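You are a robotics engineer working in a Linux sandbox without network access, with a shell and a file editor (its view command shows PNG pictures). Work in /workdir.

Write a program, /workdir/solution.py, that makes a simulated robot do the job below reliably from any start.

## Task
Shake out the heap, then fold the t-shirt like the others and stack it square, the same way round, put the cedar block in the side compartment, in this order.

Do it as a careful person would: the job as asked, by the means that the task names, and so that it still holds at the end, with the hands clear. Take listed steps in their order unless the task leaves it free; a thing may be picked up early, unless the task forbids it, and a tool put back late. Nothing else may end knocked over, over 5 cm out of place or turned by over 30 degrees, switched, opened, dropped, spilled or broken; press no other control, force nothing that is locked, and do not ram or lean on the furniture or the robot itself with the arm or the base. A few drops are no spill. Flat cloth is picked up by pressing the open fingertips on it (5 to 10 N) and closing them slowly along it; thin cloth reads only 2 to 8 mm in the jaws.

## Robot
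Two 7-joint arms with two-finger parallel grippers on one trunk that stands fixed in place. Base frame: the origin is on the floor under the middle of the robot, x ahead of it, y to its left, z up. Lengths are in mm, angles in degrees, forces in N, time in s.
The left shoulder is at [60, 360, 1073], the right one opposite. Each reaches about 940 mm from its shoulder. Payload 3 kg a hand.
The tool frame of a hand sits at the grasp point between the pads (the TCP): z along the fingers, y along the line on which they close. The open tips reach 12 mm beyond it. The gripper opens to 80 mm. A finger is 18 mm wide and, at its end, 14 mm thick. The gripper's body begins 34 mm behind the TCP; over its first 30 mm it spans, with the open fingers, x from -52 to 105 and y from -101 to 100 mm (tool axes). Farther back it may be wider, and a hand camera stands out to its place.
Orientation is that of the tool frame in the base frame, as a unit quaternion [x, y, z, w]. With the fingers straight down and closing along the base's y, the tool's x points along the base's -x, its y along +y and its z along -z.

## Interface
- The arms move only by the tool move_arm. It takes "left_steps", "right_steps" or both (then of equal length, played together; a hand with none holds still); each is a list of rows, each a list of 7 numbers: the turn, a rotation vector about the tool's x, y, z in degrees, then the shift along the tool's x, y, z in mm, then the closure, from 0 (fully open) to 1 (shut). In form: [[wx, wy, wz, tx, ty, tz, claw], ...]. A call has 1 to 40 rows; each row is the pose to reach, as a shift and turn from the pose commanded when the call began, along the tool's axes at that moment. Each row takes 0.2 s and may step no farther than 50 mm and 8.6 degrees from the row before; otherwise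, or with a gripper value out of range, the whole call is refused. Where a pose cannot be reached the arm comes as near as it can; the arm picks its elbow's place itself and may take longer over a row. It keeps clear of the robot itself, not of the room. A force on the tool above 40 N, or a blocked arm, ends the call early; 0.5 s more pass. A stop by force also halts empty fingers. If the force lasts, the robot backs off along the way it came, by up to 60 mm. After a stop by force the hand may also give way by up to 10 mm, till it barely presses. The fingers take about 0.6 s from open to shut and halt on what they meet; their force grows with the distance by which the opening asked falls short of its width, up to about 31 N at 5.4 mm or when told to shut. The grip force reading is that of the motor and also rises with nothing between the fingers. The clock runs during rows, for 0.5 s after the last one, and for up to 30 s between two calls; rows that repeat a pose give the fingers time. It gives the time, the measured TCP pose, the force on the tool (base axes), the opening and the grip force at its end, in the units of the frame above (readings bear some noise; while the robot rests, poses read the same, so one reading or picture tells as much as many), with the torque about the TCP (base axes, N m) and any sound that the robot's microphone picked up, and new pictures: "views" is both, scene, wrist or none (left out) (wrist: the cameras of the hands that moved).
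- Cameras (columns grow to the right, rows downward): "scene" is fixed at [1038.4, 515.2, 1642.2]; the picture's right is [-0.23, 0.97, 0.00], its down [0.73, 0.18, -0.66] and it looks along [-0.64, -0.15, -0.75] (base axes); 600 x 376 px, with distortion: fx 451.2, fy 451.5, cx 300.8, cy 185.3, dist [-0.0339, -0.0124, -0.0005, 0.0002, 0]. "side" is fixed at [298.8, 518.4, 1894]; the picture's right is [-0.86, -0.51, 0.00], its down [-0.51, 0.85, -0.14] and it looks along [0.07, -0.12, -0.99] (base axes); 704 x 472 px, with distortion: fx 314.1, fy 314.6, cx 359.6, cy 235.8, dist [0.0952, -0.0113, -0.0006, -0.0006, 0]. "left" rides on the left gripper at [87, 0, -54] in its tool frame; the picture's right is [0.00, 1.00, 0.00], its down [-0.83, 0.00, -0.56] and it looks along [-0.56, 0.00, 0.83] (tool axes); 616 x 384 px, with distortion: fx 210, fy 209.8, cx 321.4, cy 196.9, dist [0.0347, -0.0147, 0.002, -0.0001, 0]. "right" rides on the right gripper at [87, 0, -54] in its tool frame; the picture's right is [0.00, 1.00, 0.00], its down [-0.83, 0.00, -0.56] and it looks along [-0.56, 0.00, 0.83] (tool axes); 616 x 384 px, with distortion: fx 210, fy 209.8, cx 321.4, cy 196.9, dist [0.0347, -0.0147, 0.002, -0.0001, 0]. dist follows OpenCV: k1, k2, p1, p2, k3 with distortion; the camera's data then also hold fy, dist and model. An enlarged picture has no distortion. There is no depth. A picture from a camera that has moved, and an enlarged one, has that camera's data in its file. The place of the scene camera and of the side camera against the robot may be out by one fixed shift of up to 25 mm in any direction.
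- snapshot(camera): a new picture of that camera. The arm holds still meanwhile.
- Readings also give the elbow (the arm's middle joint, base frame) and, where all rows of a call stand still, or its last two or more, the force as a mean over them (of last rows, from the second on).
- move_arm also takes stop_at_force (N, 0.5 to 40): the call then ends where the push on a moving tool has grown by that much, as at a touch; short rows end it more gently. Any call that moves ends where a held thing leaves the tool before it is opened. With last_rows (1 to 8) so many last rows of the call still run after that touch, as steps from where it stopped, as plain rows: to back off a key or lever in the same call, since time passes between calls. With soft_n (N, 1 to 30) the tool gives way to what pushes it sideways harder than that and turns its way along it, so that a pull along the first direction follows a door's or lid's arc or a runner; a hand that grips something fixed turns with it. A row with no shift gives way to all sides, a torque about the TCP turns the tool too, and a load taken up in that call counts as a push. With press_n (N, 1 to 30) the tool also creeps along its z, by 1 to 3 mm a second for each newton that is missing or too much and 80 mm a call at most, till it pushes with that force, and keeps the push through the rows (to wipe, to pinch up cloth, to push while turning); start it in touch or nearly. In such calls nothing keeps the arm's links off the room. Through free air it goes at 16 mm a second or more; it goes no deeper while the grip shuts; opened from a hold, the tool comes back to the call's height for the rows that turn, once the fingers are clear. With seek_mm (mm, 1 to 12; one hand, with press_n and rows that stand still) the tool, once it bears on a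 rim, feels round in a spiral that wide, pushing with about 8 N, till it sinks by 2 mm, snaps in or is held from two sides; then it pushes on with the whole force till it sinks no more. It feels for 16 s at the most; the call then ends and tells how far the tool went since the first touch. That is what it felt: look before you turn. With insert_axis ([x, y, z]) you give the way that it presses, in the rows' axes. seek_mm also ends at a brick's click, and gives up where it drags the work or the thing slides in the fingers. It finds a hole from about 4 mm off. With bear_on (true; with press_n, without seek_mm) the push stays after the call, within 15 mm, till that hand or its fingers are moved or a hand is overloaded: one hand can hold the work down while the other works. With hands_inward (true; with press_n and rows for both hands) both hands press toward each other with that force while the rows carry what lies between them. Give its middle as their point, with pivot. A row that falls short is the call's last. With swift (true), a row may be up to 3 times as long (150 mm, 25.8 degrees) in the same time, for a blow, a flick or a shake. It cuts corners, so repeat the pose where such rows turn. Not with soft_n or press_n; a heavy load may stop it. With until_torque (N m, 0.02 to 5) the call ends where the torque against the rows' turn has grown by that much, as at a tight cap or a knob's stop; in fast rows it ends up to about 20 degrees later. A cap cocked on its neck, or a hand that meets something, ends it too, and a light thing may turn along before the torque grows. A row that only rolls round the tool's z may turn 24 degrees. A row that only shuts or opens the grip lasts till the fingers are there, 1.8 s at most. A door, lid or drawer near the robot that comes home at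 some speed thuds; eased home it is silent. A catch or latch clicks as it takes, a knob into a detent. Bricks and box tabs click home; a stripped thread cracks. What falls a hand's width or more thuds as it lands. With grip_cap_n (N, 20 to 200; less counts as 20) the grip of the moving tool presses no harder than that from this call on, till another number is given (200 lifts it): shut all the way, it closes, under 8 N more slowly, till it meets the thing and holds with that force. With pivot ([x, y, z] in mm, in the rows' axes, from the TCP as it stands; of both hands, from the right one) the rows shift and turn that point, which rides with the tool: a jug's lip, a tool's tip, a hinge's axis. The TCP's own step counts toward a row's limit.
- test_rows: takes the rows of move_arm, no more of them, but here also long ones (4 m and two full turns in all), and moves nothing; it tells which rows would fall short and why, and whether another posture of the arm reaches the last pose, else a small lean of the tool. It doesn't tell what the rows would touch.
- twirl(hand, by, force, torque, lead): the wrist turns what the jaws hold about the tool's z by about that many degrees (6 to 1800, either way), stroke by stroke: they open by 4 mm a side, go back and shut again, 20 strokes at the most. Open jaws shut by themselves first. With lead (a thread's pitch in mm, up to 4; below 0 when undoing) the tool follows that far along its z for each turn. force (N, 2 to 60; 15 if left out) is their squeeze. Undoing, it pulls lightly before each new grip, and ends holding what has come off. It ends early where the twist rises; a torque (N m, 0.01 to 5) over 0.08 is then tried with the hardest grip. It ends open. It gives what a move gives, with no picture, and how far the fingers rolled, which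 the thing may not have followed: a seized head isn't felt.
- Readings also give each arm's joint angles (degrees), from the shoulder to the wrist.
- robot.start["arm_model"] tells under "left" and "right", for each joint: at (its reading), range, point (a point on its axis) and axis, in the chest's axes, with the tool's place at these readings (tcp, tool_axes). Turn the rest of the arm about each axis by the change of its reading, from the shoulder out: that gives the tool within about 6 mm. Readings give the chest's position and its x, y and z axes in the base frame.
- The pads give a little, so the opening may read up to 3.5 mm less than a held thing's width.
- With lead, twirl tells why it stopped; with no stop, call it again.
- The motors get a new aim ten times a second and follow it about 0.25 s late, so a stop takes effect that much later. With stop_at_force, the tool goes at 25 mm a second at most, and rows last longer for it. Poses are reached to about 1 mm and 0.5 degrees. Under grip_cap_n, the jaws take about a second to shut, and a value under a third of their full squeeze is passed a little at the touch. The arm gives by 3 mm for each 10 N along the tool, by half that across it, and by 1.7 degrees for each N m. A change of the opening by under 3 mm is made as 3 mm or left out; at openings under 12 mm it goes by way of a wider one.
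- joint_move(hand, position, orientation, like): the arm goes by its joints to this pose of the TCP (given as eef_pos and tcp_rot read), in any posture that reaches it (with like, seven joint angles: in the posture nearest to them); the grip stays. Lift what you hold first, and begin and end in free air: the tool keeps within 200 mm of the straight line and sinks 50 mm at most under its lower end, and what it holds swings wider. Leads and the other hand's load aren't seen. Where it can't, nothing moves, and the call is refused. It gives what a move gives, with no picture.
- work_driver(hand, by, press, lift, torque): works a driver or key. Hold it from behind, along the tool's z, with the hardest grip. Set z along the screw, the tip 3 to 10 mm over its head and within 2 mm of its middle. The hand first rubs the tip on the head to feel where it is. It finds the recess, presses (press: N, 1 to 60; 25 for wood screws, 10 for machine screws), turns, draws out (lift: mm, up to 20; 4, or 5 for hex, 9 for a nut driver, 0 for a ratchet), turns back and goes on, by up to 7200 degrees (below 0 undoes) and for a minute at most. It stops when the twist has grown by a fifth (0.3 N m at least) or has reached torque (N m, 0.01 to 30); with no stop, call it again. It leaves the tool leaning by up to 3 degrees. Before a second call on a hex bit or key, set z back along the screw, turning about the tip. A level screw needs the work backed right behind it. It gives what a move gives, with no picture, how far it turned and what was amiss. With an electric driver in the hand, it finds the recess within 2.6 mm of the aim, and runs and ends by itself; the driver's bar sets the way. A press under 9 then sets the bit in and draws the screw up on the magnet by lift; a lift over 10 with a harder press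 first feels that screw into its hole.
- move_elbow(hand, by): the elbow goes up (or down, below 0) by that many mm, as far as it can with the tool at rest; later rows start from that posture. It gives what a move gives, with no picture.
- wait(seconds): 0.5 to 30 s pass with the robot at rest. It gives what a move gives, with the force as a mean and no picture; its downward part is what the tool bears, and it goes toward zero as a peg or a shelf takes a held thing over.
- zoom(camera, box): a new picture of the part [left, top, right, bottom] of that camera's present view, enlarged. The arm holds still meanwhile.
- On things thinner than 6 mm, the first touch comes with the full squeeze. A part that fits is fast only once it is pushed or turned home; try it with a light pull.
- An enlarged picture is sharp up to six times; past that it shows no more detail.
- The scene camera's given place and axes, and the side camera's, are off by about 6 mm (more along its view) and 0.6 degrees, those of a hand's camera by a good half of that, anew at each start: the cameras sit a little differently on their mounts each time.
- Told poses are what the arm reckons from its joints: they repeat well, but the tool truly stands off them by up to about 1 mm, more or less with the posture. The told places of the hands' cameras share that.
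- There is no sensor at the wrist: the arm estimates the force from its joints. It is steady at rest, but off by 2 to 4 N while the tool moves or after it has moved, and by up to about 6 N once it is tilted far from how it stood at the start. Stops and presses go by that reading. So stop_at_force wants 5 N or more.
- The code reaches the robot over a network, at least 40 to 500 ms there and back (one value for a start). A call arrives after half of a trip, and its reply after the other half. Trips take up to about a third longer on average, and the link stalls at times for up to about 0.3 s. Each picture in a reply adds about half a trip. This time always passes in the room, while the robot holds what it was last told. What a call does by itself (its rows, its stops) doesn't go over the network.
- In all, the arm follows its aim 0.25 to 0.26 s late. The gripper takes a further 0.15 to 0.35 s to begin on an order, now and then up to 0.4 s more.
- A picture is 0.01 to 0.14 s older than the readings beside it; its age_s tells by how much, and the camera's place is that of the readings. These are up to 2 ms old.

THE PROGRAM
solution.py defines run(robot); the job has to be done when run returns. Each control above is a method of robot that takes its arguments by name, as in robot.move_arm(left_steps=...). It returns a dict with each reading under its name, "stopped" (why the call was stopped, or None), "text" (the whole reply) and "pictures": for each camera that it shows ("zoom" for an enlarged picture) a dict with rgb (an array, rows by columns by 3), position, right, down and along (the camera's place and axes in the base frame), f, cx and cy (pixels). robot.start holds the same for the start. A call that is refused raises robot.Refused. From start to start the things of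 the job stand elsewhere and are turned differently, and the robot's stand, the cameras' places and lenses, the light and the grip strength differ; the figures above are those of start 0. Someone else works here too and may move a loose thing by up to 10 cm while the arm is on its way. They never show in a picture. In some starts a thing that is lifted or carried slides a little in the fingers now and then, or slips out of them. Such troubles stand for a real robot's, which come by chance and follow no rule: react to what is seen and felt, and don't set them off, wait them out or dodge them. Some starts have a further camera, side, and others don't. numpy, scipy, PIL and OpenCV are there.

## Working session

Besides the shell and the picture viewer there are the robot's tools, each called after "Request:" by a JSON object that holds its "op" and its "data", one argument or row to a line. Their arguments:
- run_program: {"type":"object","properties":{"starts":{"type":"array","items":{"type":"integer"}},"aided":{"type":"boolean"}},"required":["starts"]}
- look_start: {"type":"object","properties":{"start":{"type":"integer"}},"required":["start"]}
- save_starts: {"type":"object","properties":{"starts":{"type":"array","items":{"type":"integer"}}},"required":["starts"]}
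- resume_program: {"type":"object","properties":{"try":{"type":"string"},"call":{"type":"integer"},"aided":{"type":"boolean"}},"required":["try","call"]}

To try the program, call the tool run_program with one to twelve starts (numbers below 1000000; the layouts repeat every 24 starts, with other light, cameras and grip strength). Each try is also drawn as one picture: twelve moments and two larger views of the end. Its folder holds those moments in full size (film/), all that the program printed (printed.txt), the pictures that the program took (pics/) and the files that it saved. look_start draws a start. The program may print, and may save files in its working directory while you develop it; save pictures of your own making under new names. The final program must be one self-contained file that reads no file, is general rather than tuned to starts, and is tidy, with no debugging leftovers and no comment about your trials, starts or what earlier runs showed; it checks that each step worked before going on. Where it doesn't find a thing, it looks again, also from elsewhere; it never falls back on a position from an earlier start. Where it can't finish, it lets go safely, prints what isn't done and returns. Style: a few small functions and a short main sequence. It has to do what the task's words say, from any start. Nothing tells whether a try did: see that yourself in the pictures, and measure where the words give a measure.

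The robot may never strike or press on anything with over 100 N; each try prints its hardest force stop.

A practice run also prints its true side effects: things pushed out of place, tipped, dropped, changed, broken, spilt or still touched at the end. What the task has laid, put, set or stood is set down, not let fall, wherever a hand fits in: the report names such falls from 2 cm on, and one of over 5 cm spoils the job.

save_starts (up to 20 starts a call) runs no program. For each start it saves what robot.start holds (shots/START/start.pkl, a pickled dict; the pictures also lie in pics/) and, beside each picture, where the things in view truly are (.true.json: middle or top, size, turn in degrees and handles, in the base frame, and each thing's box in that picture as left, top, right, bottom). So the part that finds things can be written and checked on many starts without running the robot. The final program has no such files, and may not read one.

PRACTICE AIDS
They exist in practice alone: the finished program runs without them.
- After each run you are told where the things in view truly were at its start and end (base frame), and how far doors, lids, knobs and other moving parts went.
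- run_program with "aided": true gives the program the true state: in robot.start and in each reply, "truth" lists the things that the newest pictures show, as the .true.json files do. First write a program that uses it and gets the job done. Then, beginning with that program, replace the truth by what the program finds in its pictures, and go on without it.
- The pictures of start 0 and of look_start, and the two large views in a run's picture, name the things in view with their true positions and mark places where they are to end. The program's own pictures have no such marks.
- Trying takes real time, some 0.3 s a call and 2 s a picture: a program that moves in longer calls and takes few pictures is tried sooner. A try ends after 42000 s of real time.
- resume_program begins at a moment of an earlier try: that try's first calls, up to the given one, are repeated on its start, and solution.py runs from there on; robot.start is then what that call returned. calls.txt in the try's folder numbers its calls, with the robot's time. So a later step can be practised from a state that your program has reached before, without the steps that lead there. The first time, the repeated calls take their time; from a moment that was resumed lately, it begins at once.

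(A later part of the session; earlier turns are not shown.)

Request:
{"op": "run_program", "data": {
  "starts": [1,25,49,6,30,54,19,43,67,73,78,91],
  "aided": true
}}

```text
start 1: the program ran to its end; ended at 66 s after 36 calls; force stops 0; side effects: child tee on the floor; picture: runs/007_start1/film.png
truly, at the start (base frame, mm): yellow t-shirt middle [552.0, -377.0, 806.0], its own corners (two of the hem, then the upper outer ends) [[535.0, -369.0, 781.0], [564.0, -429.0, 781.0], [584.0, -467.0, 785.0], [492.0, -299.0, 781.0]], the middle of its top edge [544.0, -492.0, 781.0], 24% lying open; cedar block middle [477.0, -95.0, 791.0], turned -85.0 degrees; side compartment top [649.0, 459.0, 785.0], turned -78.0 degrees; photo slide middle [700.0, -390.0, 781.0], turned -91.0 degrees; checked napkin middle [585.0, -168.0, 803.0], its own corners [[675.0, -199.0, 807.0], [604.0, -238.0, 796.0], [573.0, -245.0, 794.0], [514.0, -127.0, 780.0]], 25% lying open; photo slide middle [700.0, -455.0, 781.0], turned -84.0 degrees; battery middle [740.0, -40.0, 805.0], turned -48.0 degrees; photo slide middle [700.0, -520.0, 781.0], turned -90.0 degrees; battery middle [740.0, -85.0, 805.0], turned 161.0 degrees; coin saucer middle [770.0, -260.0, 789.0], turned 90.0 degrees; viewer switch middle [800.0, -512.0, 816.0], turned to 0.0 degrees (shut 0.0, open 60.0); rechargeable battery middle [800.0, -40.0, 805.0], turned -71.0 degrees; blunt pencil middle [725.0, -600.0, 783.0], turned -90.0 degrees; slide viewer middle [843.0, -463.0, 827.0], turned -79.0 degrees; rechargeable battery middle [800.0, -85.0, 805.0], turned -180.0 degrees; blunt pencil middle [725.0, -626.0, 783.0], turned -87.0 degrees
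truly, at the end (base frame, mm): yellow t-shirt middle [372.0, -14.0, 25.0], its own corners (two of the hem, then the upper outer ends) [[395.0, 41.0, 2.0], [461.0, -173.0, 32.0], [285.0, -39.0, 8.0], [323.0, -79.0, 5.0]], the middle of its top edge [270.0, 57.0, 21.0], 24% lying open; cedar block middle [477.0, -95.0, 791.0], turned -85.0 degrees; side compartment top [649.0, 459.0, 785.0], turned -78.0 degrees; checked napkin middle [585.0, -168.0, 803.0], its own corners [[675.0, -199.0, 807.0], [604.0, -238.0, 796.0], [573.0, -245.0, 794.0], [514.0, -127.0, 780.0]], 25% lying open; battery middle [740.0, -40.0, 805.0], turned -48.0 degrees; photo slide middle [700.0, -390.0, 781.0], turned -91.0 degrees; battery middle [740.0, -85.0, 805.0], turned 161.0 degrees; rechargeable battery middle [800.0, -40.0, 805.0], turned -71.0 degrees; coin saucer middle [770.0, -260.0, 789.0], turned 90.0 degrees; photo slide middle [700.0, -455.0, 781.0], turned -84.0 degrees; rechargeable battery middle [800.0, -85.0, 805.0], turned -180.0 degrees; battery middle [800.0, -130.0, 805.0], turned -157.0 degrees
truly, parts that move: viewer switch turns from 0 (shut) to 60 (open) degrees: 0 at the start, 0 to 0 on the way, 0 at the end; viewer contact arm turns from 0 (shut) to 100 (open) degrees: 100 at the start, 100 to 100 on the way, 100 at the end

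start 25: the program ran to its end; ended at 58 s after 28 calls; force stops 0; side effects: none; picture: runs/007_start25/film.png
truly, at the start (base frame, mm): yellow t-shirt middle [552.0, -377.0, 806.0], its own corners (two of the hem, then the upper outer ends) [[535.0, -369.0, 781.0], [565.0, -429.0, 781.0], [584.0, -467.0, 785.0], [492.0, -299.0, 781.0]], the middle of its top edge [544.0, -492.0, 781.0], 24% lying open; cedar block middle [478.0, -95.0, 791.0], turned -85.0 degrees; side compartment top [649.0, 459.0, 785.0], turned -78.0 degrees; checked napkin middle [585.0, -167.0, 803.0], its own corners [[675.0, -199.0, 807.0], [605.0, -238.0, 796.0], [573.0, -245.0, 794.0], [514.0, -127.0, 780.0]], 25% lying open; battery middle [740.0, -40.0, 805.0], turned -48.0 degrees; rechargeable battery middle [800.0, -40.0, 805.0], turned -71.0 degrees; battery middle [740.0, -85.0, 805.0], turned 161.0 degrees; photo slide middle [700.0, -390.0, 781.0], turned -91.0 degrees; rechargeable battery middle [800.0, -85.0, 805.0], turned -180.0 degrees; photo slide middle [700.0, -455.0, 781.0], turned -84.0 degrees; coin saucer middle [770.0, -260.0, 789.0], turned 90.0 degrees; battery middle [800.0, -130.0, 805.0], turned -157.0 degrees
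truly, at the end (base frame, mm): yellow t-shirt middle [612.0, 164.0, 789.0], its own corners (two of the hem, then the upper outer ends) [[445.0, 308.0, 784.0], [421.0, 24.0, 807.0], [755.0, 12.0, 791.0], [737.0, 304.0, 792.0]], the middle of its top edge [675.0, 167.0, 782.0], 68% lying open; cedar block middle [478.0, -95.0, 791.0], turned -85.0 degrees; side compartment top [649.0, 459.0, 785.0], turned -78.0 degrees; checked napkin middle [585.0, -167.0, 803.0], its own corners [[675.0, -199.0, 807.0], [605.0, -238.0, 796.0], [573.0, -245.0, 794.0], [514.0, -127.0, 780.0]], 25% lying open; battery middle [740.0, -40.0, 805.0], turned -48.0 degrees; photo slide middle [700.0, -390.0, 781.0], turned -91.0 degrees; battery middle [740.0, -85.0, 805.0], turned 161.0 degrees; rechargeable battery middle [800.0, -40.0, 805.0], turned -71.0 degrees; coin saucer middle [770.0, -260.0, 789.0], turned 90.0 degrees; photo slide middle [700.0, -455.0, 781.0], turned -84.0 degrees; rechargeable battery middle [800.0, -85.0, 805.0], turned -180.0 degrees; battery middle [800.0, -130.0, 805.0], turned -157.0 degrees
truly, parts that move: viewer switch turns from 0 (shut) to 60 (open) degrees: 0 at the start, 0 to 0 on the way, 0 at the end; viewer contact arm turns from 0 (shut) to 100 (open) degrees: 100 at the start, 100 to 100 on the way, 100 at the end; desk stapler lever turns from 0 (shut) to 36 (open) degrees: -0 at the start, -0 to -0 on the way, -0 at the end; number wheel turns from 0 (shut) to 270 (open) degrees: 0 at the start, 0 to 0 on the way, 0 at the end

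start 49: the program ran to its end; ended at 71 s after 34 calls; force stops 0; side effects: none; picture: runs/007_start49/film.png
truly, at the start (base frame, mm): yellow t-shirt middle [552.0, -377.0, 806.0], its own corners (two of the hem, then the upper outer ends) [[535.0, -369.0, 781.0], [565.0, -429.0, 781.0], [584.0, -467.0, 785.0], [492.0, -299.0, 781.0]], the middle of its top edge [544.0, -492.0, 781.0], 24% lying open; cedar block middle [478.0, -95.0, 791.0], turned -85.0 degrees; side compartment top [649.0, 459.0, 785.0], turned -78.0 degrees; checked napkin middle [585.0, -167.0, 803.0], its own corners [[675.0, -199.0, 807.0], [605.0, -238.0, 796.0], [573.0, -245.0, 794.0], [514.0, -127.0, 780.0]], 25% lying open; photo slide middle [700.0, -390.0, 781.0], turned -91.0 degrees; photo slide middle [700.0, -455.0, 781.0], turned -84.0 degrees; coin saucer middle [770.0, -260.0, 789.0], turned 90.0 degrees; photo slide middle [700.0, -520.0, 781.0], turned -90.0 degrees; battery middle [740.0, -40.0, 805.0], turned -48.0 degrees; viewer switch middle [800.0, -511.0, 816.0], turned to 0.0 degrees (shut 0.0, open 60.0); battery middle [740.0, -85.0, 805.0], turned 161.0 degrees; slide viewer middle [843.0, -463.0, 827.0], turned -79.0 degrees
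truly, at the end (base frame, mm): yellow t-shirt middle [614.0, 163.0, 788.0], its own corners (two of the hem, then the upper outer ends) [[446.0, 318.0, 782.0], [422.0, 42.0, 794.0], [752.0, -1.0, 791.0], [725.0, 281.0, 804.0]], the middle of its top edge [738.0, 171.0, 787.0], 72% lying open; cedar block middle [478.0, -95.0, 791.0], turned -85.0 degrees; side compartment top [649.0, 459.0, 785.0], turned -78.0 degrees; checked napkin middle [585.0, -167.0, 803.0], its own corners [[675.0, -199.0, 807.0], [605.0, -238.0, 796.0], [573.0, -245.0, 794.0], [514.0, -127.0, 780.0]], 25% lying open; battery middle [740.0, -40.0, 805.0], turned -48.0 degrees; photo slide middle [700.0, -390.0, 781.0], turned -91.0 degrees; battery middle [740.0, -85.0, 805.0], turned 161.0 degrees; rechargeable battery middle [800.0, -40.0, 805.0], turned -71.0 degrees; coin saucer middle [770.0, -260.0, 789.0], turned 90.0 degrees; photo slide middle [700.0, -455.0, 781.0], turned -84.0 degrees; rechargeable battery middle [800.0, -85.0, 805.0], turned -180.0 degrees; battery middle [800.0, -130.0, 805.0], turned -157.0 degrees
truly, parts that move: viewer switch turns from 0 (shut) to 60 (open) degrees: 0 at the start, 0 to 0 on the way, 0 at the end; viewer contact arm turns from 0 (shut) to 100 (open) degrees: 100 at the start, 100 to 100 on the way, 100 at the end; number wheel turns from 0 (shut) to 270 (open) degrees: 0 at the start, 0 to 0 on the way, 0 at the end; coin counter switch slides from 0 (shut) to 25 (open) mm: 0 at the start, 0 to 0 on the way, 0 at the end; desk stapler lever turns from 0 (shut) to 36 (open) degrees: -0 at the start, -0 to -0 on the way, -0 at the end

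start 6: the program ran to its end; ended at 66 s after 36 calls; force stops 0; side effects: child tee is still touched; picture: runs/007_start6/film.png
truly, at the start (base frame, mm): yellow t-shirt middle [511.0, -361.0, 806.0], its own corners (two of the hem, then the upper outer ends) [[493.0, -356.0, 781.0], [532.0, -410.0, 781.0], [557.0, -444.0, 785.0], [439.0, -294.0, 781.0]], the middle of its top edge [522.0, -475.0, 781.0], 24% lying open; cedar block middle [476.0, -55.0, 791.0], turned -90.0 degrees; side compartment top [608.0, 539.0, 785.0], turned -97.0 degrees; battery middle [740.0, 10.0, 805.0], turned -48.0 degrees; checked napkin middle [585.0, -118.0, 803.0], its own corners [[675.0, -149.0, 807.0], [604.0, -188.0, 796.0], [573.0, -195.0, 794.0], [514.0, -77.0, 780.0]], 25% lying open; battery middle [740.0, -35.0, 805.0], turned 161.0 degrees; rechargeable battery middle [800.0, 10.0, 805.0], turned -71.0 degrees; photo slide middle [700.0, -340.0, 781.0], turned -91.0 degrees; rechargeable battery middle [800.0, -35.0, 805.0], turned -180.0 degrees; photo slide middle [700.0, -405.0, 781.0], turned -84.0 degrees; battery middle [800.0, -80.0, 805.0], turned -157.0 degrees; photo slide middle [700.0, -470.0, 781.0], turned -90.0 degrees; coin saucer middle [770.0, -210.0, 789.0], turned 90.0 degrees; viewer switch middle [800.0, -462.0, 816.0], turned to 0.0 degrees (shut 0.0, open 60.0); blunt pencil middle [725.0, -550.0, 783.0], turned -90.0 degrees; slide viewer middle [843.0, -413.0, 827.0], turned -79.0 degrees
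truly, at the end (base frame, mm): yellow t-shirt middle [457.0, -210.0, 909.0], its own corners (two of the hem, then the upper outer ends) [[472.0, -153.0, 789.0], [457.0, -240.0, 921.0], [434.0, -177.0, 839.0], [529.0, -168.0, 781.0]], the middle of its top edge [465.0, -266.0, 823.0], 14% lying open; cedar block middle [476.0, -55.0, 791.0], turned -90.0 degrees; side compartment top [608.0, 539.0, 785.0], turned -97.0 degrees; checked napkin middle [592.0, -140.0, 803.0], its own corners [[679.0, -109.0, 812.0], [641.0, -188.0, 798.0], [633.0, -199.0, 791.0], [504.0, -183.0, 780.0]], 23% lying open; battery middle [740.0, 10.0, 805.0], turned -48.0 degrees; photo slide middle [700.0, -340.0, 781.0], turned -91.0 degrees; photo slide middle [700.0, -405.0, 781.0], turned -84.0 degrees; battery middle [740.0, -35.0, 805.0], turned 161.0 degrees; rechargeable battery middle [800.0, 10.0, 805.0], turned -71.0 degrees; coin saucer middle [770.0, -210.0, 789.0], turned 90.0 degrees; rechargeable battery middle [800.0, -35.0, 805.0], turned -180.0 degrees; photo slide middle [700.0, -470.0, 781.0], turned -90.0 degrees
truly, parts that move: viewer switch turns from 0 (shut) to 60 (open) degrees: 0 at the start, 0 to 0 on the way, 0 at the end; viewer contact arm turns from 0 (shut) to 100 (open) degrees: 100 at the start, 100 to 100 on the way, 100 at the end

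start 30: the program ran to its end; ended at 64 s after 28 calls; force stops 0; side effects: none; picture: runs/007_start30/film.png
truly, at the start (base frame, mm): yellow t-shirt middle [511.0, -361.0, 806.0], its own corners (two of the hem, then the upper outer ends) [[493.0, -356.0, 781.0], [532.0, -410.0, 781.0], [557.0, -444.0, 785.0], [439.0, -294.0, 781.0]], the middle of its top edge [522.0, -475.0, 781.0], 24% lying open; cedar block middle [476.0, -55.0, 791.0], turned -90.0 degrees; side compartment top [608.0, 539.0, 785.0], turned -97.0 degrees; checked napkin middle [585.0, -118.0, 803.0], its own corners [[675.0, -149.0, 807.0], [604.0, -188.0, 796.0], [573.0, -195.0, 794.0], [514.0, -77.0, 780.0]], 25% lying open; battery middle [740.0, 10.0, 805.0], turned -48.0 degrees; rechargeable battery middle [800.0, 10.0, 805.0], turned -71.0 degrees; battery middle [740.0, -35.0, 805.0], turned 161.0 degrees; photo slide middle [700.0, -340.0, 781.0], turned -91.0 degrees; rechargeable battery middle [800.0, -35.0, 805.0], turned -180.0 degrees; photo slide middle [700.0, -405.0, 781.0], turned -84.0 degrees; coin saucer middle [770.0, -210.0, 789.0], turned 90.0 degrees; battery middle [800.0, -80.0, 805.0], turned -157.0 degrees; photo slide middle [700.0, -470.0, 781.0], turned -90.0 degrees
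truly, at the end (base frame, mm): yellow t-shirt middle [602.0, 340.0, 805.0], its own corners (two of the hem, then the upper outer ends) [[445.0, 374.0, 782.0], [708.0, 384.0, 813.0], [600.0, 306.0, 781.0], [720.0, 354.0, 781.0]], the middle of its top edge [535.0, 392.0, 784.0], 22% lying open; cedar block middle [476.0, -55.0, 791.0], turned -90.0 degrees; side compartment top [608.0, 539.0, 785.0], turned -97.0 degrees; checked napkin middle [585.0, -118.0, 803.0], its own corners [[675.0, -149.0, 807.0], [604.0, -188.0, 796.0], [573.0, -195.0, 794.0], [514.0, -77.0, 780.0]], 25% lying open; battery middle [740.0, 10.0, 805.0], turned -48.0 degrees; photo slide middle [700.0, -340.0, 781.0], turned -91.0 degrees; photo slide middle [700.0, -405.0, 781.0], turned -84.0 degrees; battery middle [740.0, -35.0, 805.0], turned 161.0 degrees; rechargeable battery middle [800.0, 10.0, 805.0], turned -71.0 degrees; coin saucer middle [770.0, -210.0, 789.0], turned 90.0 degrees; photo slide middle [700.0, -470.0, 781.0], turned -90.0 degrees; rechargeable battery middle [800.0, -35.0, 805.0], turned -180.0 degrees
truly, parts that move: viewer switch turns from 0 (shut) to 60 (open) degrees: 0 at the start, 0 to 0 on the way, 0 at the end; viewer contact arm turns from 0 (shut) to 100 (open) degrees: 100 at the start, 100 to 100 on the way, 100 at the end; desk stapler lever turns from 0 (shut) to 36 (open) degrees: -0 at the start, -0 to -0 on the way, -0 at the end

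start 54: the program ran to its end; ended at 74 s after 34 calls; force stops 1, the hardest at 76 N; side effects: none; picture: runs/007_start54/film.png
truly, at the start (base frame, mm): yellow t-shirt middle [511.0, -361.0, 806.0], its own corners (two of the hem, then the upper outer ends) [[493.0, -356.0, 781.0], [532.0, -410.0, 781.0], [557.0, -444.0, 785.0], [439.0, -294.0, 781.0]], the middle of its top edge [522.0, -475.0, 781.0], 24% lying open; cedar block middle [476.0, -55.0, 791.0], turned -90.0 degrees; side compartment top [608.0, 539.0, 785.0], turned -97.0 degrees; battery middle [740.0, 10.0, 805.0], turned -48.0 degrees; rechargeable battery middle [800.0, 10.0, 805.0], turned -71.0 degrees; checked napkin middle [585.0, -118.0, 803.0], its own corners [[675.0, -149.0, 807.0], [604.0, -188.0, 796.0], [573.0, -195.0, 794.0], [514.0, -77.0, 780.0]], 25% lying open; battery middle [740.0, -35.0, 805.0], turned 161.0 degrees; rechargeable battery middle [800.0, -35.0, 805.0], turned -180.0 degrees; battery middle [800.0, -80.0, 805.0], turned -157.0 degrees; photo slide middle [700.0, -340.0, 781.0], turned -91.0 degrees
truly, at the end (base frame, mm): yellow t-shirt middle [618.0, 338.0, 798.0], its own corners (two of the hem, then the upper outer ends) [[419.0, 370.0, 788.0], [677.0, 436.0, 782.0], [595.0, 240.0, 784.0], [700.0, 386.0, 790.0]], the middle of its top edge [603.0, 386.0, 782.0], 27% lying open; cedar block middle [476.0, -55.0, 791.0], turned -90.0 degrees; side compartment top [608.0, 539.0, 785.0], turned -97.0 degrees; checked napkin middle [585.0, -118.0, 803.0], its own corners [[675.0, -149.0, 807.0], [604.0, -188.0, 796.0], [573.0, -195.0, 794.0], [514.0, -77.0, 780.0]], 25% lying open; battery middle [740.0, 10.0, 805.0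], turned -48.0 degrees; photo slide middle [700.0, -340.0, 781.0], turned -91.0 degrees; photo slide middle [700.0, -405.0, 781.0], turned -84.0 degrees; battery middle [740.0, -35.0, 805.0], turned 161.0 degrees; rechargeable battery middle [800.0, 10.0, 805.0], turned -71.0 degrees; coin saucer middle [770.0, -210.0, 789.0], turned 90.0 degrees; photo slide middle [700.0, -470.0, 781.0], turned -90.0 degrees; rechargeable battery middle [800.0, -35.0, 805.0], turned -180.0 degrees
truly, parts that move: viewer switch turns from 0 (shut) to 60 (open) degrees: 0 at the start, 0 to 0 on the way, 0 at the end; viewer contact arm turns from 0 (shut) to 100 (open) degrees: 100 at the start, 100 to 100 on the way, 100 at the end; number wheel turns from 0 (shut) to 270 (open) degrees: 0 at the start, 0 to 0 on the way, 0 at the end; coin counter switch slides from 0 (shut) to 25 (open) mm: 0 at the start, 0 to 0 on the way, 0 at the end; desk stapler lever turns from 0 (shut) to 36 (open) degrees: -0 at the start, -0 to -0 on the way, -0 at the end

start 19: the program ran to its end; ended at 58 s after 36 calls; force stops 0; side effects: none; picture: runs/007_start19/film.png
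truly, at the start (base frame, mm): yellow t-shirt middle [526.0, -433.0, 806.0], its own corners (two of the hem, then the upper outer ends) [[509.0, -426.0, 781.0], [542.0, -484.0, 781.0], [563.0, -520.0, 785.0], [461.0, -358.0, 781.0]], the middle of its top edge [525.0, -548.0, 781.0], 24% lying open; cedar block middle [467.0, -101.0, 791.0], turned -105.0 degrees; side compartment top [580.0, 463.0, 785.0], turned -104.0 degrees; checked napkin middle [585.0, -167.0, 803.0], its own corners [[675.0, -199.0, 807.0], [605.0, -238.0, 796.0], [573.0, -245.0, 794.0], [514.0, -127.0, 780.0]], 25% lying open; battery middle [740.0, -40.0, 805.0], turned -48.0 degrees; battery middle [740.0, -85.0, 805.0], turned 161.0 degrees; rechargeable battery middle [800.0, -40.0, 805.0], turned -71.0 degrees; photo slide middle [700.0, -390.0, 781.0], turned -91.0 degrees; rechargeable battery middle [800.0, -85.0, 805.0], turned -180.0 degrees; coin saucer middle [770.0, -260.0, 789.0], turned 90.0 degrees; photo slide middle [700.0, -455.0, 781.0], turned -84.0 degrees; battery middle [800.0, -130.0, 805.0], turned -157.0 degrees
truly, at the end (base frame, mm): yellow t-shirt middle [587.0, 148.0, 789.0], its own corners (two of the hem, then the upper outer ends) [[425.0, 333.0, 793.0], [494.0, 70.0, 800.0], [639.0, 1.0, 781.0], [712.0, 288.0, 813.0]], the middle of its top edge [748.0, 85.0, 786.0], 64% lying open; cedar block middle [467.0, -101.0, 791.0], turned -105.0 degrees; side compartment top [580.0, 463.0, 785.0], turned -104.0 degrees; checked napkin middle [585.0, -167.0, 803.0], its own corners [[675.0, -199.0, 807.0], [605.0, -238.0, 796.0], [573.0, -245.0, 794.0], [514.0, -127.0, 780.0]], 25% lying open; battery middle [740.0, -40.0, 805.0], turned -48.0 degrees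; photo slide middle [700.0, -390.0, 781.0], turned -91.0 degrees; battery middle [740.0, -85.0, 805.0], turned 161.0 degrees; rechargeable battery middle [800.0, -40.0, 805.0], turned -71.0 degrees; coin saucer middle [770.0, -260.0, 789.0], turned 90.0 degrees; photo slide middle [700.0, -455.0, 781.0], turned -84.0 degrees; rechargeable battery middle [800.0, -85.0, 805.0], turned -180.0 degrees; battery middle [800.0, -130.0, 805.0], turned -157.0 degrees
truly, parts that move: viewer switch turns from 0 (shut) to 60 (open) degrees: 0 at the start, 0 to 0 on the way, 0 at the end; viewer contact arm turns from 0 (shut) to 100 (open) degrees: 100 at the start, 100 to 100 on the way, 100 at the end

start 43: the program ran to its end; ended at 74 s after 28 calls; force stops 0; side effects: none; picture: runs/007_start43/film.png
truly, at the start (base frame, mm): yellow t-shirt middle [526.0, -433.0, 806.0], its own corners (two of the hem, then the upper outer ends) [[509.0, -426.0, 781.0], [542.0, -484.0, 781.0], [563.0, -520.0, 785.0], [461.0, -358.0, 781.0]], the middle of its top edge [525.0, -548.0, 781.0], 24% lying open; cedar block middle [467.0, -101.0, 791.0], turned -105.0 degrees; side compartment top [580.0, 463.0, 785.0], turned -104.0 degrees; checked napkin middle [585.0, -167.0, 803.0], its own corners [[675.0, -199.0, 807.0], [605.0, -238.0, 796.0], [573.0, -245.0, 794.0], [514.0, -127.0, 780.0]], 25% lying open; battery middle [740.0, -40.0, 805.0], turned -48.0 degrees; battery middle [740.0, -85.0, 805.0], turned 161.0 degrees; rechargeable battery middle [800.0, -40.0, 805.0], turned -71.0 degrees; photo slide middle [700.0, -390.0, 781.0], turned -91.0 degrees; rechargeable battery middle [800.0, -85.0, 805.0], turned -180.0 degrees; photo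 slide middle [700.0, -455.0, 781.0], turned -84.0 degrees; coin saucer middle [770.0, -260.0, 789.0], turned 90.0 degrees; battery middle [800.0, -130.0, 805.0], turned -157.0 degrees
truly, at the end (base frame, mm): yellow t-shirt middle [609.0, 153.0, 791.0], its own corners (two of the hem, then the upper outer ends) [[444.0, 304.0, 793.0], [442.0, 66.0, 794.0], [729.0, -18.0, 781.0], [705.0, 311.0, 781.0]], the middle of its top edge [672.0, 114.0, 782.0], 62% lying open; cedar block middle [467.0, -101.0, 791.0], turned -105.0 degrees; side compartment top [580.0, 463.0, 785.0], turned -104.0 degrees; checked napkin middle [585.0, -167.0, 803.0], its own corners [[675.0, -199.0, 807.0], [605.0, -238.0, 796.0], [573.0, -245.0, 794.0], [514.0, -127.0, 780.0]], 25% lying open; battery middle [740.0, -40.0, 805.0], turned -48.0 degrees; photo slide middle [700.0, -390.0, 781.0], turned -91.0 degrees; battery middle [740.0, -85.0, 805.0], turned 161.0 degrees; rechargeable battery middle [800.0, -40.0, 805.0], turned -71.0 degrees; coin saucer middle [770.0, -260.0, 789.0], turned 90.0 degrees; photo slide middle [700.0, -455.0, 781.0], turned -84.0 degrees; rechargeable battery middle [800.0, -85.0, 805.0], turned -180.0 degrees; battery middle [800.0, -130.0, 805.0], turned -157.0 degrees
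truly, parts that move: viewer switch turns from 0 (shut) to 60 (open) degrees: 0 at the start, 0 to 0 on the way, 0 at the end; viewer contact arm turns from 0 (shut) to 100 (open) degrees: 100 at the start, 100 to 100 on the way, 100 at the end

start 67: the program ran to its end; ended at 82 s after 34 calls; force stops 0; side effects: none; picture: runs/007_start67/film.png
truly, at the start (base frame, mm): yellow t-shirt middle [526.0, -433.0, 806.0], its own corners (two of the hem, then the upper outer ends) [[509.0, -426.0, 781.0], [542.0, -484.0, 781.0], [563.0, -520.0, 785.0], [461.0, -358.0, 781.0]], the middle of its top edge [525.0, -548.0, 781.0], 24% lying open; cedar block middle [467.0, -101.0, 791.0], turned -105.0 degrees; side compartment top [580.0, 463.0, 785.0], turned -104.0 degrees; checked napkin middle [585.0, -167.0, 803.0], its own corners [[675.0, -199.0, 807.0], [605.0, -238.0, 796.0], [573.0, -245.0, 794.0], [514.0, -127.0, 780.0]], 25% lying open; battery middle [740.0, -40.0, 805.0], turned -48.0 degrees; battery middle [740.0, -85.0, 805.0], turned 161.0 degrees; photo slide middle [700.0, -390.0, 781.0], turned -91.0 degrees; rechargeable battery middle [800.0, -40.0, 805.0], turned -71.0 degrees; photo slide middle [700.0, -455.0, 781.0], turned -84.0 degrees; rechargeable battery middle [800.0, -85.0, 805.0], turned -180.0 degrees; coin saucer middle [770.0, -260.0, 789.0], turned 90.0 degrees; battery middle [800.0, -130.0, 805.0], turned -157.0 degrees; photo slide middle [700.0, -520.0, 781.0], turned -90.0 degrees
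truly, at the end (base frame, mm): yellow t-shirt middle [529.0, 79.0, 790.0], its own corners (two of the hem, then the upper outer ends) [[380.0, 306.0, 779.0], [384.0, 24.0, 787.0], [684.0, -56.0, 787.0], [497.0, 96.0, 796.0]], the middle of its top edge [618.0, 58.0, 792.0], 40% lying open; cedar block middle [467.0, -101.0, 791.0], turned -105.0 degrees; side compartment top [580.0, 463.0, 785.0], turned -104.0 degrees; checked napkin middle [585.0, -167.0, 803.0], its own corners [[675.0, -199.0, 807.0], [605.0, -238.0, 796.0], [573.0, -245.0, 794.0], [514.0, -127.0, 780.0]], 25% lying open; battery middle [740.0, -40.0, 805.0], turned -48.0 degrees; photo slide middle [700.0, -390.0, 781.0], turned -91.0 degrees; battery middle [740.0, -85.0, 805.0], turned 161.0 degrees; rechargeable battery middle [800.0, -40.0, 805.0], turned -71.0 degrees; coin saucer middle [770.0, -260.0, 789.0], turned 90.0 degrees; photo slide middle [700.0, -455.0, 781.0], turned -84.0 degrees; rechargeable battery middle [800.0, -85.0, 805.0], turned -180.0 degrees; battery middle [800.0, -130.0, 805.0], turned -157.0 degrees
truly, parts that move: viewer switch turns from 0 (shut) to 60 (open) degrees: 0 at the start, 0 to 0 on the way, 0 at the end; viewer contact arm turns from 0 (shut) to 100 (open) degrees: 100 at the start, 100 to 100 on the way, 100 at the end; number wheel turns from 0 (shut) to 270 (open) degrees: 0 at the start, 0 to 0 on the way, 0 at the end; coin counter switch slides from 0 (shut) to 25 (open) mm: 0 at the start, 0 to 0 on the way, 0 at the end; desk stapler lever turns from 0 (shut) to 36 (open) degrees: -0 at the start, -0 to -0 on the way, -0 at the end

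start 73: the program ran to its end; ended at 69 s after 42 calls; force stops 0; side effects: none; picture: runs/007_start73/film.png
truly, at the start (base frame, mm): yellow t-shirt middle [552.0, -377.0, 806.0], its own corners (two of the hem, then the upper outer ends) [[535.0, -369.0, 781.0], [564.0, -429.0, 781.0], [584.0, -467.0, 785.0], [492.0, -299.0, 781.0]], the middle of its top edge [544.0, -492.0, 781.0], 24% lying open; cedar block middle [477.0, -95.0, 791.0], turned -85.0 degrees; side compartment top [649.0, 459.0, 785.0], turned -78.0 degrees; checked napkin middle [585.0, -168.0, 803.0], its own corners [[675.0, -199.0, 807.0], [604.0, -238.0, 796.0], [573.0, -245.0, 794.0], [514.0, -127.0, 780.0]], 25% lying open; photo slide middle [700.0, -390.0, 781.0], turned -91.0 degrees; photo slide middle [700.0, -455.0, 781.0], turned -84.0 degrees; battery middle [740.0, -40.0, 805.0], turned -48.0 degrees; rechargeable battery middle [800.0, -40.0, 805.0], turned -71.0 degrees; coin saucer middle [770.0, -260.0, 789.0], turned 90.0 degrees; photo slide middle [700.0, -520.0, 781.0], turned -90.0 degrees; battery middle [740.0, -85.0, 805.0], turned 161.0 degrees; rechargeable battery middle [800.0, -85.0, 805.0], turned -180.0 degrees; viewer switch middle [800.0, -512.0, 816.0], turned to 0.0 degrees (shut 0.0, open 60.0)
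truly, at the end (base frame, mm): yellow t-shirt middle [589.0, 64.0, 799.0], its own corners (two of the hem, then the upper outer ends) [[640.0, -46.0, 784.0], [426.0, 50.0, 786.0], [456.0, -24.0, 781.0], [683.0, 126.0, 781.0]], the middle of its top edge [587.0, 52.0, 804.0], 29% lying open; cedar block middle [477.0, -95.0, 791.0], turned -85.0 degrees; side compartment top [649.0, 459.0, 785.0], turned -78.0 degrees; checked napkin middle [585.0, -168.0, 803.0], its own corners [[675.0, -199.0, 807.0], [604.0, -238.0, 796.0], [573.0, -245.0, 794.0], [514.0, -127.0, 780.0]], 25% lying open; battery middle [740.0, -40.0, 805.0], turned -48.0 degrees; photo slide middle [700.0, -390.0, 781.0], turned -91.0 degrees; battery middle [740.0, -85.0, 805.0], turned 161.0 degrees; rechargeable battery middle [800.0, -40.0, 805.0], turned -71.0 degrees; coin saucer middle [770.0, -260.0, 789.0], turned 90.0 degrees; photo slide middle [700.0, -455.0, 781.0], turned -84.0 degrees; rechargeable battery middle [800.0, -85.0, 805.0], turned -180.0 degrees; battery middle [800.0, -130.0, 805.0], turned -157.0 degrees
truly, parts that move: viewer switch turns from 0 (shut) to 60 (open) degrees: 0 at the start, 0 to 0 on the way, 0 at the end; viewer contact arm turns from 0 (shut) to 100 (open) degrees: 100 at the start, 100 to 100 on the way, 100 at the end

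start 78: the program ran to its end; ended at 71 s after 42 calls; force stops 0; side effects: none; picture: runs/007_start78/film.png
truly, at the start (base frame, mm): yellow t-shirt middle [511.0, -361.0, 806.0], its own corners (two of the hem, then the upper outer ends) [[493.0, -356.0, 781.0], [532.0, -410.0, 781.0], [557.0, -444.0, 785.0], [439.0, -294.0, 781.0]], the middle of its top edge [522.0, -475.0, 781.0], 24% lying open; cedar block middle [476.0, -55.0, 791.0], turned -90.0 degrees; side compartment top [608.0, 539.0, 785.0], turned -97.0 degrees; checked napkin middle [585.0, -118.0, 803.0], its own corners [[675.0, -149.0, 807.0], [604.0, -188.0, 796.0], [573.0, -195.0, 794.0], [514.0, -77.0, 780.0]], 25% lying open; photo slide middle [700.0, -340.0, 781.0], turned -91.0 degrees; battery middle [740.0, 10.0, 805.0], turned -48.0 degrees; photo slide middle [700.0, -405.0, 781.0], turned -84.0 degrees; coin saucer middle [770.0, -210.0, 789.0], turned 90.0 degrees; battery middle [740.0, -35.0, 805.0], turned 161.0 degrees; photo slide middle [700.0, -470.0, 781.0], turned -90.0 degrees; rechargeable battery middle [800.0, 10.0, 805.0], turned -71.0 degrees; battery middle [800.0, -80.0, 805.0], turned -157.0 degrees; viewer switch middle [800.0, -462.0, 816.0], turned to 0.0 degrees (shut 0.0, open 60.0); viewer contact arm middle [894.0, -445.0, 903.0], turned to 100.0 degrees (shut 0.0, open 100.0); slide viewer middle [843.0, -413.0, 827.0], turned -79.0 degrees
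truly, at the end (base frame, mm): yellow t-shirt middle [554.0, 213.0, 793.0], its own corners (two of the hem, then the upper outer ends) [[418.0, 386.0, 788.0], [697.0, 284.0, 790.0], [487.0, 24.0, 785.0], [721.0, 277.0, 781.0]], the middle of its top edge [545.0, 89.0, 782.0], 41% lying open; cedar block middle [476.0, -55.0, 791.0], turned -90.0 degrees; side compartment top [608.0, 539.0, 785.0], turned -97.0 degrees; checked napkin middle [585.0, -118.0, 803.0], its own corners [[675.0, -149.0, 807.0], [604.0, -188.0, 796.0], [573.0, -195.0, 794.0], [514.0, -77.0, 780.0]], 25% lying open; battery middle [740.0, 10.0, 805.0], turned -48.0 degrees; photo slide middle [700.0, -340.0, 781.0], turned -91.0 degrees; photo slide middle [700.0, -405.0, 781.0], turned -84.0 degrees; battery middle [740.0, -35.0, 805.0], turned 161.0 degrees; rechargeable battery middle [800.0, 10.0, 805.0], turned -71.0 degrees; coin saucer middle [770.0, -210.0, 789.0], turned 90.0 degrees; photo slide middle [700.0, -470.0, 781.0], turned -90.0 degrees; rechargeable battery middle [800.0, -35.0, 805.0], turned -180.0 degrees
truly, parts that move: viewer switch turns from 0 (shut) to 60 (open) degrees: 0 at the start, 0 to 0 on the way, 0 at the end; viewer contact arm turns from 0 (shut) to 100 (open) degrees: 100 at the start, 100 to 100 on the way, 100 at the end

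start 91: the program ran to its end; ended at 65 s after 42 calls; force stops 2, the hardest at 209 N; side effects: none; picture: runs/007_start91/film.png
truly, at the start (base frame, mm): yellow t-shirt middle [526.0, -433.0, 806.0], its own corners (two of the hem, then the upper outer ends) [[509.0, -426.0, 781.0], [542.0, -484.0, 781.0], [563.0, -520.0, 785.0], [461.0, -358.0, 781.0]], the middle of its top edge [525.0, -548.0, 781.0], 24% lying open; cedar block middle [467.0, -101.0, 791.0], turned -105.0 degrees; side compartment top [580.0, 463.0, 785.0], turned -104.0 degrees; checked napkin middle [585.0, -167.0, 803.0], its own corners [[675.0, -199.0, 807.0], [605.0, -238.0, 796.0], [573.0, -245.0, 794.0], [514.0, -127.0, 780.0]], 25% lying open; photo slide middle [700.0, -390.0, 781.0], turned -91.0 degrees; photo slide middle [700.0, -455.0, 781.0], turned -84.0 degrees; coin saucer middle [770.0, -260.0, 789.0], turned 90.0 degrees; photo slide middle [700.0, -520.0, 781.0], turned -90.0 degrees; battery middle [740.0, -85.0, 805.0], turned 161.0 degrees; viewer switch middle [800.0, -511.0, 816.0], turned to 0.0 degrees (shut 0.0, open 60.0); battery middle [800.0, -130.0, 805.0], turned -157.0 degrees; slide viewer middle [843.0, -463.0, 827.0], turned -79.0 degrees; battery middle [740.0, -40.0, 805.0], turned -48.0 degrees
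truly, at the end (base frame, mm): yellow t-shirt middle [526.0, -433.0, 806.0], its own corners (two of the hem, then the upper outer ends) [[509.0, -426.0, 781.0], [542.0, -484.0, 781.0], [563.0, -520.0, 785.0], [461.0, -358.0, 781.0]], the middle of its top edge [525.0, -548.0, 781.0], 24% lying open; cedar block middle [467.0, -101.0, 791.0], turned -105.0 degrees; side compartment top [580.0, 463.0, 785.0], turned -104.0 degrees; checked napkin middle [585.0, -167.0, 803.0], its own corners [[675.0, -199.0, 807.0], [605.0, -238.0, 796.0], [573.0, -245.0, 794.0], [514.0, -127.0, 780.0]], 25% lying open; battery middle [740.0, -40.0, 805.0], turned -48.0 degrees; photo slide middle [700.0, -390.0, 781.0], turned -91.0 degrees; battery middle [740.0, -85.0, 805.0], turned 161.0 degrees; rechargeable battery middle [800.0, -40.0, 805.0], turned -71.0 degrees; coin saucer middle [770.0, -260.0, 789.0], turned 90.0 degrees; photo slide middle [700.0, -455.0, 781.0], turned -84.0 degrees; rechargeable battery middle [800.0, -85.0, 805.0], turned -180.0 degrees; battery middle [800.0, -130.0, 805.0], turned -157.0 degrees
truly, parts that move: viewer switch turns from 0 (shut) to 60 (open) degrees: 0 at the start, 0 to 0 on the way, 0 at the end; viewer contact arm turns from 0 (shut) to 100 (open) degrees: 100 at the start, 100 to 100 on the way, 100 at the end; sorting table right drawer slides from 0 (shut) to 288 (open) mm: 0 at the start, 0 to 0 on the way, 0 at the end
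```

```bash
cd /workdir; for d in runs/007*; do echo $d $(head -1 $d/log.txt) $(tail -1 $d/log.txt) $(grep 'left flat' $d/log.txt); done
```

```text
runs/007_start1 A 3202.4520766735077 left flat [[395.0, 41.0, 2.0], [461.0, -173.0, 32.0], [285.0, -39.0, 8.0], [323.0, -79.0, 5.0]] [270.0, 57.0, 21.0] 0.24
runs/007_start19 A 1994.7476031780243 left flat [[425.0, 333.0, 793.0], [494.0, 70.0, 800.0], [639.0, 1.0, 781.0], [712.0, 288.0, 813.0]] [748.0, 85.0, 786.0] 0.64
runs/007_start25 B 2105.7183759212494 left flat [[445.0, 308.0, 784.0], [421.0, 24.0, 807.0], [755.0, 12.0, 791.0], [737.0, 304.0, 792.0]] [675.0, 167.0, 782.0] 0.68
runs/007_start30 B 2121.447671890259 left flat [[445.0, 374.0, 782.0], [708.0, 384.0, 813.0], [600.0, 306.0, 781.0], [720.0, 354.0, 781.0]] [535.0, 392.0, 784.0] 0.22
runs/007_start43 B 2925.454231262207 left flat [[444.0, 304.0, 793.0], [442.0, 66.0, 794.0], [729.0, -18.0, 781.0], [705.0, 311.0, 781.0]] [672.0, 114.0, 782.0] 0.62
runs/007_start49 C 2337.878801345825 left flat [[446.0, 318.0, 782.0], [422.0, 42.0, 794.0], [752.0, -1.0, 791.0], [725.0, 281.0, 804.0]] [738.0, 171.0, 787.0] 0.72
runs/007_start54 C 2491.4281435012817 left flat [[419.0, 370.0, 788.0], [677.0, 436.0, 782.0], [595.0, 240.0, 784.0], [700.0, 386.0, 790.0]] [603.0, 386.0, 782.0] 0.27
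runs/007_start6 A 2951.2480318546295 left flat [[472.0, -140.0, 791.0], [455.0, -232.0, 921.0], [430.0, -170.0, 841.0], [529.0, -168.0, 781.0]] [460.0, -256.0, 822.0] 0.14
runs/007_start67 C 3004.598966360092 left flat [[380.0, 306.0, 779.0], [384.0, 24.0, 787.0], [684.0, -56.0, 787.0], [497.0, 96.0, 796.0]] [618.0, 58.0, 792.0] 0.4
runs/007_start73 D 2740.31010389328 left flat [[640.0, -46.0, 784.0], [426.0, 50.0, 786.0], [456.0, -24.0, 781.0], [683.0, 126.0, 781.0]] [587.0, 52.0, 804.0] 0.29
runs/007_start78 D 2675.9953961372375 left flat [[418.0, 386.0, 788.0], [697.0, 284.0, 790.0], [487.0, 24.0, 785.0], [721.0, 277.0, 781.0]] [545.0, 89.0, 782.0] 0.41
runs/007_start91 D 237.46836853027344 left flat [[509.0, -426.0, 781.0], [542.0, -484.0, 781.0], [563.0, -520.0, 785.0], [461.0, -358.0, 781.0]] [525.0, -548.0, 781.0] 0.24
```

```bash
cd /workdir; head -12 runs/007_start91/log.txt | cut -c1-260; echo; for s in 1 6 30 54 73 78; do echo == $s; grep -i 'grasp\|pinch\|STOP\|short\|stretch' runs/007_start$s/log.txt | sed 's/F\[[^]]*\]//g' | cut -c1-170; done; cat > tmp/mont.py <<'EOF'
import sys,cv2,numpy as np,pickle,glob
def load(f):
    if f.endswith('.pkl'): im=list(pickle.load(open(f,'rb'))['pictures'].values())[0]['rgb'][:,:,::-1]
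    else: im=cv2.imread(f)
    return im
def mont(fs,cols,w=616,h=384,out='tmp/a.png'):
    ims=[]
    for f in fs:
        im=cv2.resize(load(f) if isinstance(f,str) else f,(w,h),interpolation=cv2.INTER_AREA).copy()
        if isinstance(f,str): cv2.putText(im,f.split('start')[-1][:28],(3,14),0,.45,(0,255,0),1)
        ims.append(im)
    while len(ims)%cols: ims.append(np.zeros_like(ims[0]))
    cv2.imwrite(out,np.vstack([np.hstack(ims[i:i+cols]) for i in range(0,len(ims),cols)]))
if __name__=='__main__':
    mont(sys.argv[3:],int(sys.argv[1]),int(sys.argv[2]),int(int(sys.argv[2])*384/616))
EOF
python3 tmp/mont.py 2 700 runs/007_start{25,49,19,43}/*flatz.pkl
```

```text
D
short left 154.2 [ 386.1  267.7 1068.4] [ 370.  420. 1050.]
short right 161.7 [ 521.6 -388.5  977.4] [ 526. -433.  822.]
 t 10.6 left: [386.2, 267.6, 1068.4] F[2.3, -1.7, 1.4] o80.0 g0.2 right: [520.4, 120.0, 1299.6] F[0.7, -2.2, 0.2] o0.0 g22.0
left  [[509.0, -426.0, 781.0], [542.0, -484.0, 781.0], [563.0, -520.0, 785.0], [461.0, -358.0, 781.0]] [525.0, -548.0, 781.0] 0.24
short left 595.6 [ 387.6  263.1 1066.3] [ 406.8 -264.2  790.1]
left  [[509.0, -426.0, 781.0], [542.0, -484.0, 781.0], [563.0, -520.0, 785.0], [461.0, -358.0, 781.0]] [525.0, -548.0, 781.0] 0.24
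short left 671.5 [ 389.8  253.1 1062. ] [ 461. -358.  793.]
grasp t 13.1 left: [389.8, 253.1, 1062.0] F[2.4, -0.3, 0.5] o64.0 g0.1 right: [520.2, 120.2, 1299.7] F[1.4, -0.1, 0.1] o0.0 g21.4
swapped t 19.0 left: [519.0, 120.3, 1399.8] F[1.2, -0.7, 0.2] o0.0 g24.6 right: [370.4, -210.6, 1100.7] F[1.2, -0.1, -0.2] o80.0 g0.0
right  [[509.0, -426.0, 781.0], [542.0, -484.0, 781.0], [563.0, -520.0, 785.0], [461.0, -358.0, 781.0]] [525.0, -548.0, 781.0] 0.24
STOP stopped in row 9 (right hand): the force on the tool passed its limit at 209 N (the readings are from after the stop); the commanded pose is now the measured one

== 1
grasp t 18.1 left: [508.6, 152.9, 1072.9]  o3.1 g29.4 right: [520.7, 120.1, 1300.2]  o9.9 g26.1
grasp2 t 42.4 left: [519.7, 119.8, 1399.9]  o2.9 g28.6 right: [578.6, 167.4, 1168.8]  o7.6 g11.9
stretch t 47.4 left: [599.6, 315.2, 1250.0]  o2.9 g29.2 right: [599.4, 46.2, 1250.0]  o7.3 g11.6
== 6
grasp t 17.7 left: [507.9, 194.3, 1066.0]  o3.0 g29.3 right: [519.7, 170.2, 1300.1]  o9.9 g27.0
grasp2 t 45.1 left: [520.0, 169.8, 1399.7]  o2.7 g29.4 right: [554.9, 219.8, 1153.1]  o7.5 g3.4
stretch t 50.7 left: [599.5, 364.3, 1250.8]  o2.7 g29.1 right: [599.3, 95.6, 1250.3]  o7.5 g3.2
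== 30
grasp t 17.9 left: [504.1, 207.0, 1070.5]  o3.0 g25.0 right: [523.9, 169.7, 1300.3]  o10.6 g25.1
STOP stopped in row 12 (right hand): the arm was blocked; the commanded pose is now the measured one
short right 125.1 [663.7 286.4 924.6] [674. 292. 800.]
pinch t 39.2 left: [427.5, 379.5, 830.4]  o3.0 g24.6 right: [674.2, 297.9, 922.0]  o0.0 g19.6
stretch t 47.4 left: [600.4, 365.1, 1250.0]  o3.0 g25.7 right: [600.0, 94.6, 1250.5]  o0.0 g19.8
== 54
grasp t 21.3 left: [510.2, 208.9, 1072.4]  o2.7 g14.2 right: [519.2, 170.3, 1298.6]  o9.5 g40.9
grasp t 33.8 left: [518.6, 169.5, 1399.7]  o2.7 g14.0 right: [574.0, 152.1, 923.0]  o2.7 g42.4
short right 43.5 [ 541.3  146.6 1048.4] [ 560.  170. 1080.]
STOP stopped in row 15 (right hand): the force on the tool passed its limit at 76 N (the readings are from after the stop); the commanded pose is now the measured one
short right 48.2 [668.3 283.4 847.8] [662.8 286.3 800. ]
pinch t 50.8 left: [458.9, 435.8, 811.1]  o2.7 g14.7 right: [671.2, 289.5, 846.0]  o0.0 g32.5
stretch t 58.4 left: [600.4, 364.2, 1250.5]  o2.7 g14.2 right: [599.5, 95.8, 1249.9]  o0.0 g33.0
== 73
grasp t 16.7 left: [453.2, 92.5, 1183.2]  o3.9 g24.9 right: [518.5, 119.4, 1300.4]  o9.8 g23.6
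short left 5.5 [ 519.7  214.6 1268.9] [ 520.  220. 1270.]
short left 6.6 [ 521.6  126.2 1401.5] [ 520.  120. 1400.]
short right 6.8 [ 371.7 -216.4 1101.5] [ 370. -210. 1100.]
grasp t 32.8 left: [521.7, 126.0, 1401.5]  o3.1 g24.7 right: [520.5, 158.4, 1060.5]  o5.1 g4.5
grasp2 t 50.3 left: [597.4, 117.4, 1143.0]  o0.0 g16.9 right: [520.5, 120.5, 1400.0]  o5.1 g4.5
stretch t 55.2 left: [599.3, 315.0, 1250.1]  o0.0 g17.3 right: [599.7, 45.0, 1250.2]  o4.7 g3.5
== 78
grasp t 18.7 left: [467.3, 150.2, 1184.5]  o5.0 g25.9 right: [519.8, 170.9, 1299.1]  o10.2 g25.4
short left 12.5 [ 517.5  258.  1267.4] [ 520.  270. 1270.]
short right 8.5 [ 517.1   77.9 1271.5] [ 520.   70. 1270.]
short left 16.0 [ 524.3  184.6 1404.8] [ 520.  170. 1400.]
short right 14.1 [ 375.  -172.6 1103.7] [ 370. -160. 1100.]
grasp t 33.9 left: [524.4, 184.5, 1404.8]  o5.0 g26.1 right: [545.3, 247.2, 1091.1]  o5.3 g3.2
grasp2 t 51.5 left: [524.9, 201.4, 966.5]  o3.0 g26.1 right: [520.1, 170.3, 1400.0]  o3.6 g25.9
stretch t 56.4 left: [600.7, 364.8, 1250.1]  o2.6 g25.8 right: [601.0, 94.3, 1249.9]  o3.6 g26.5
```

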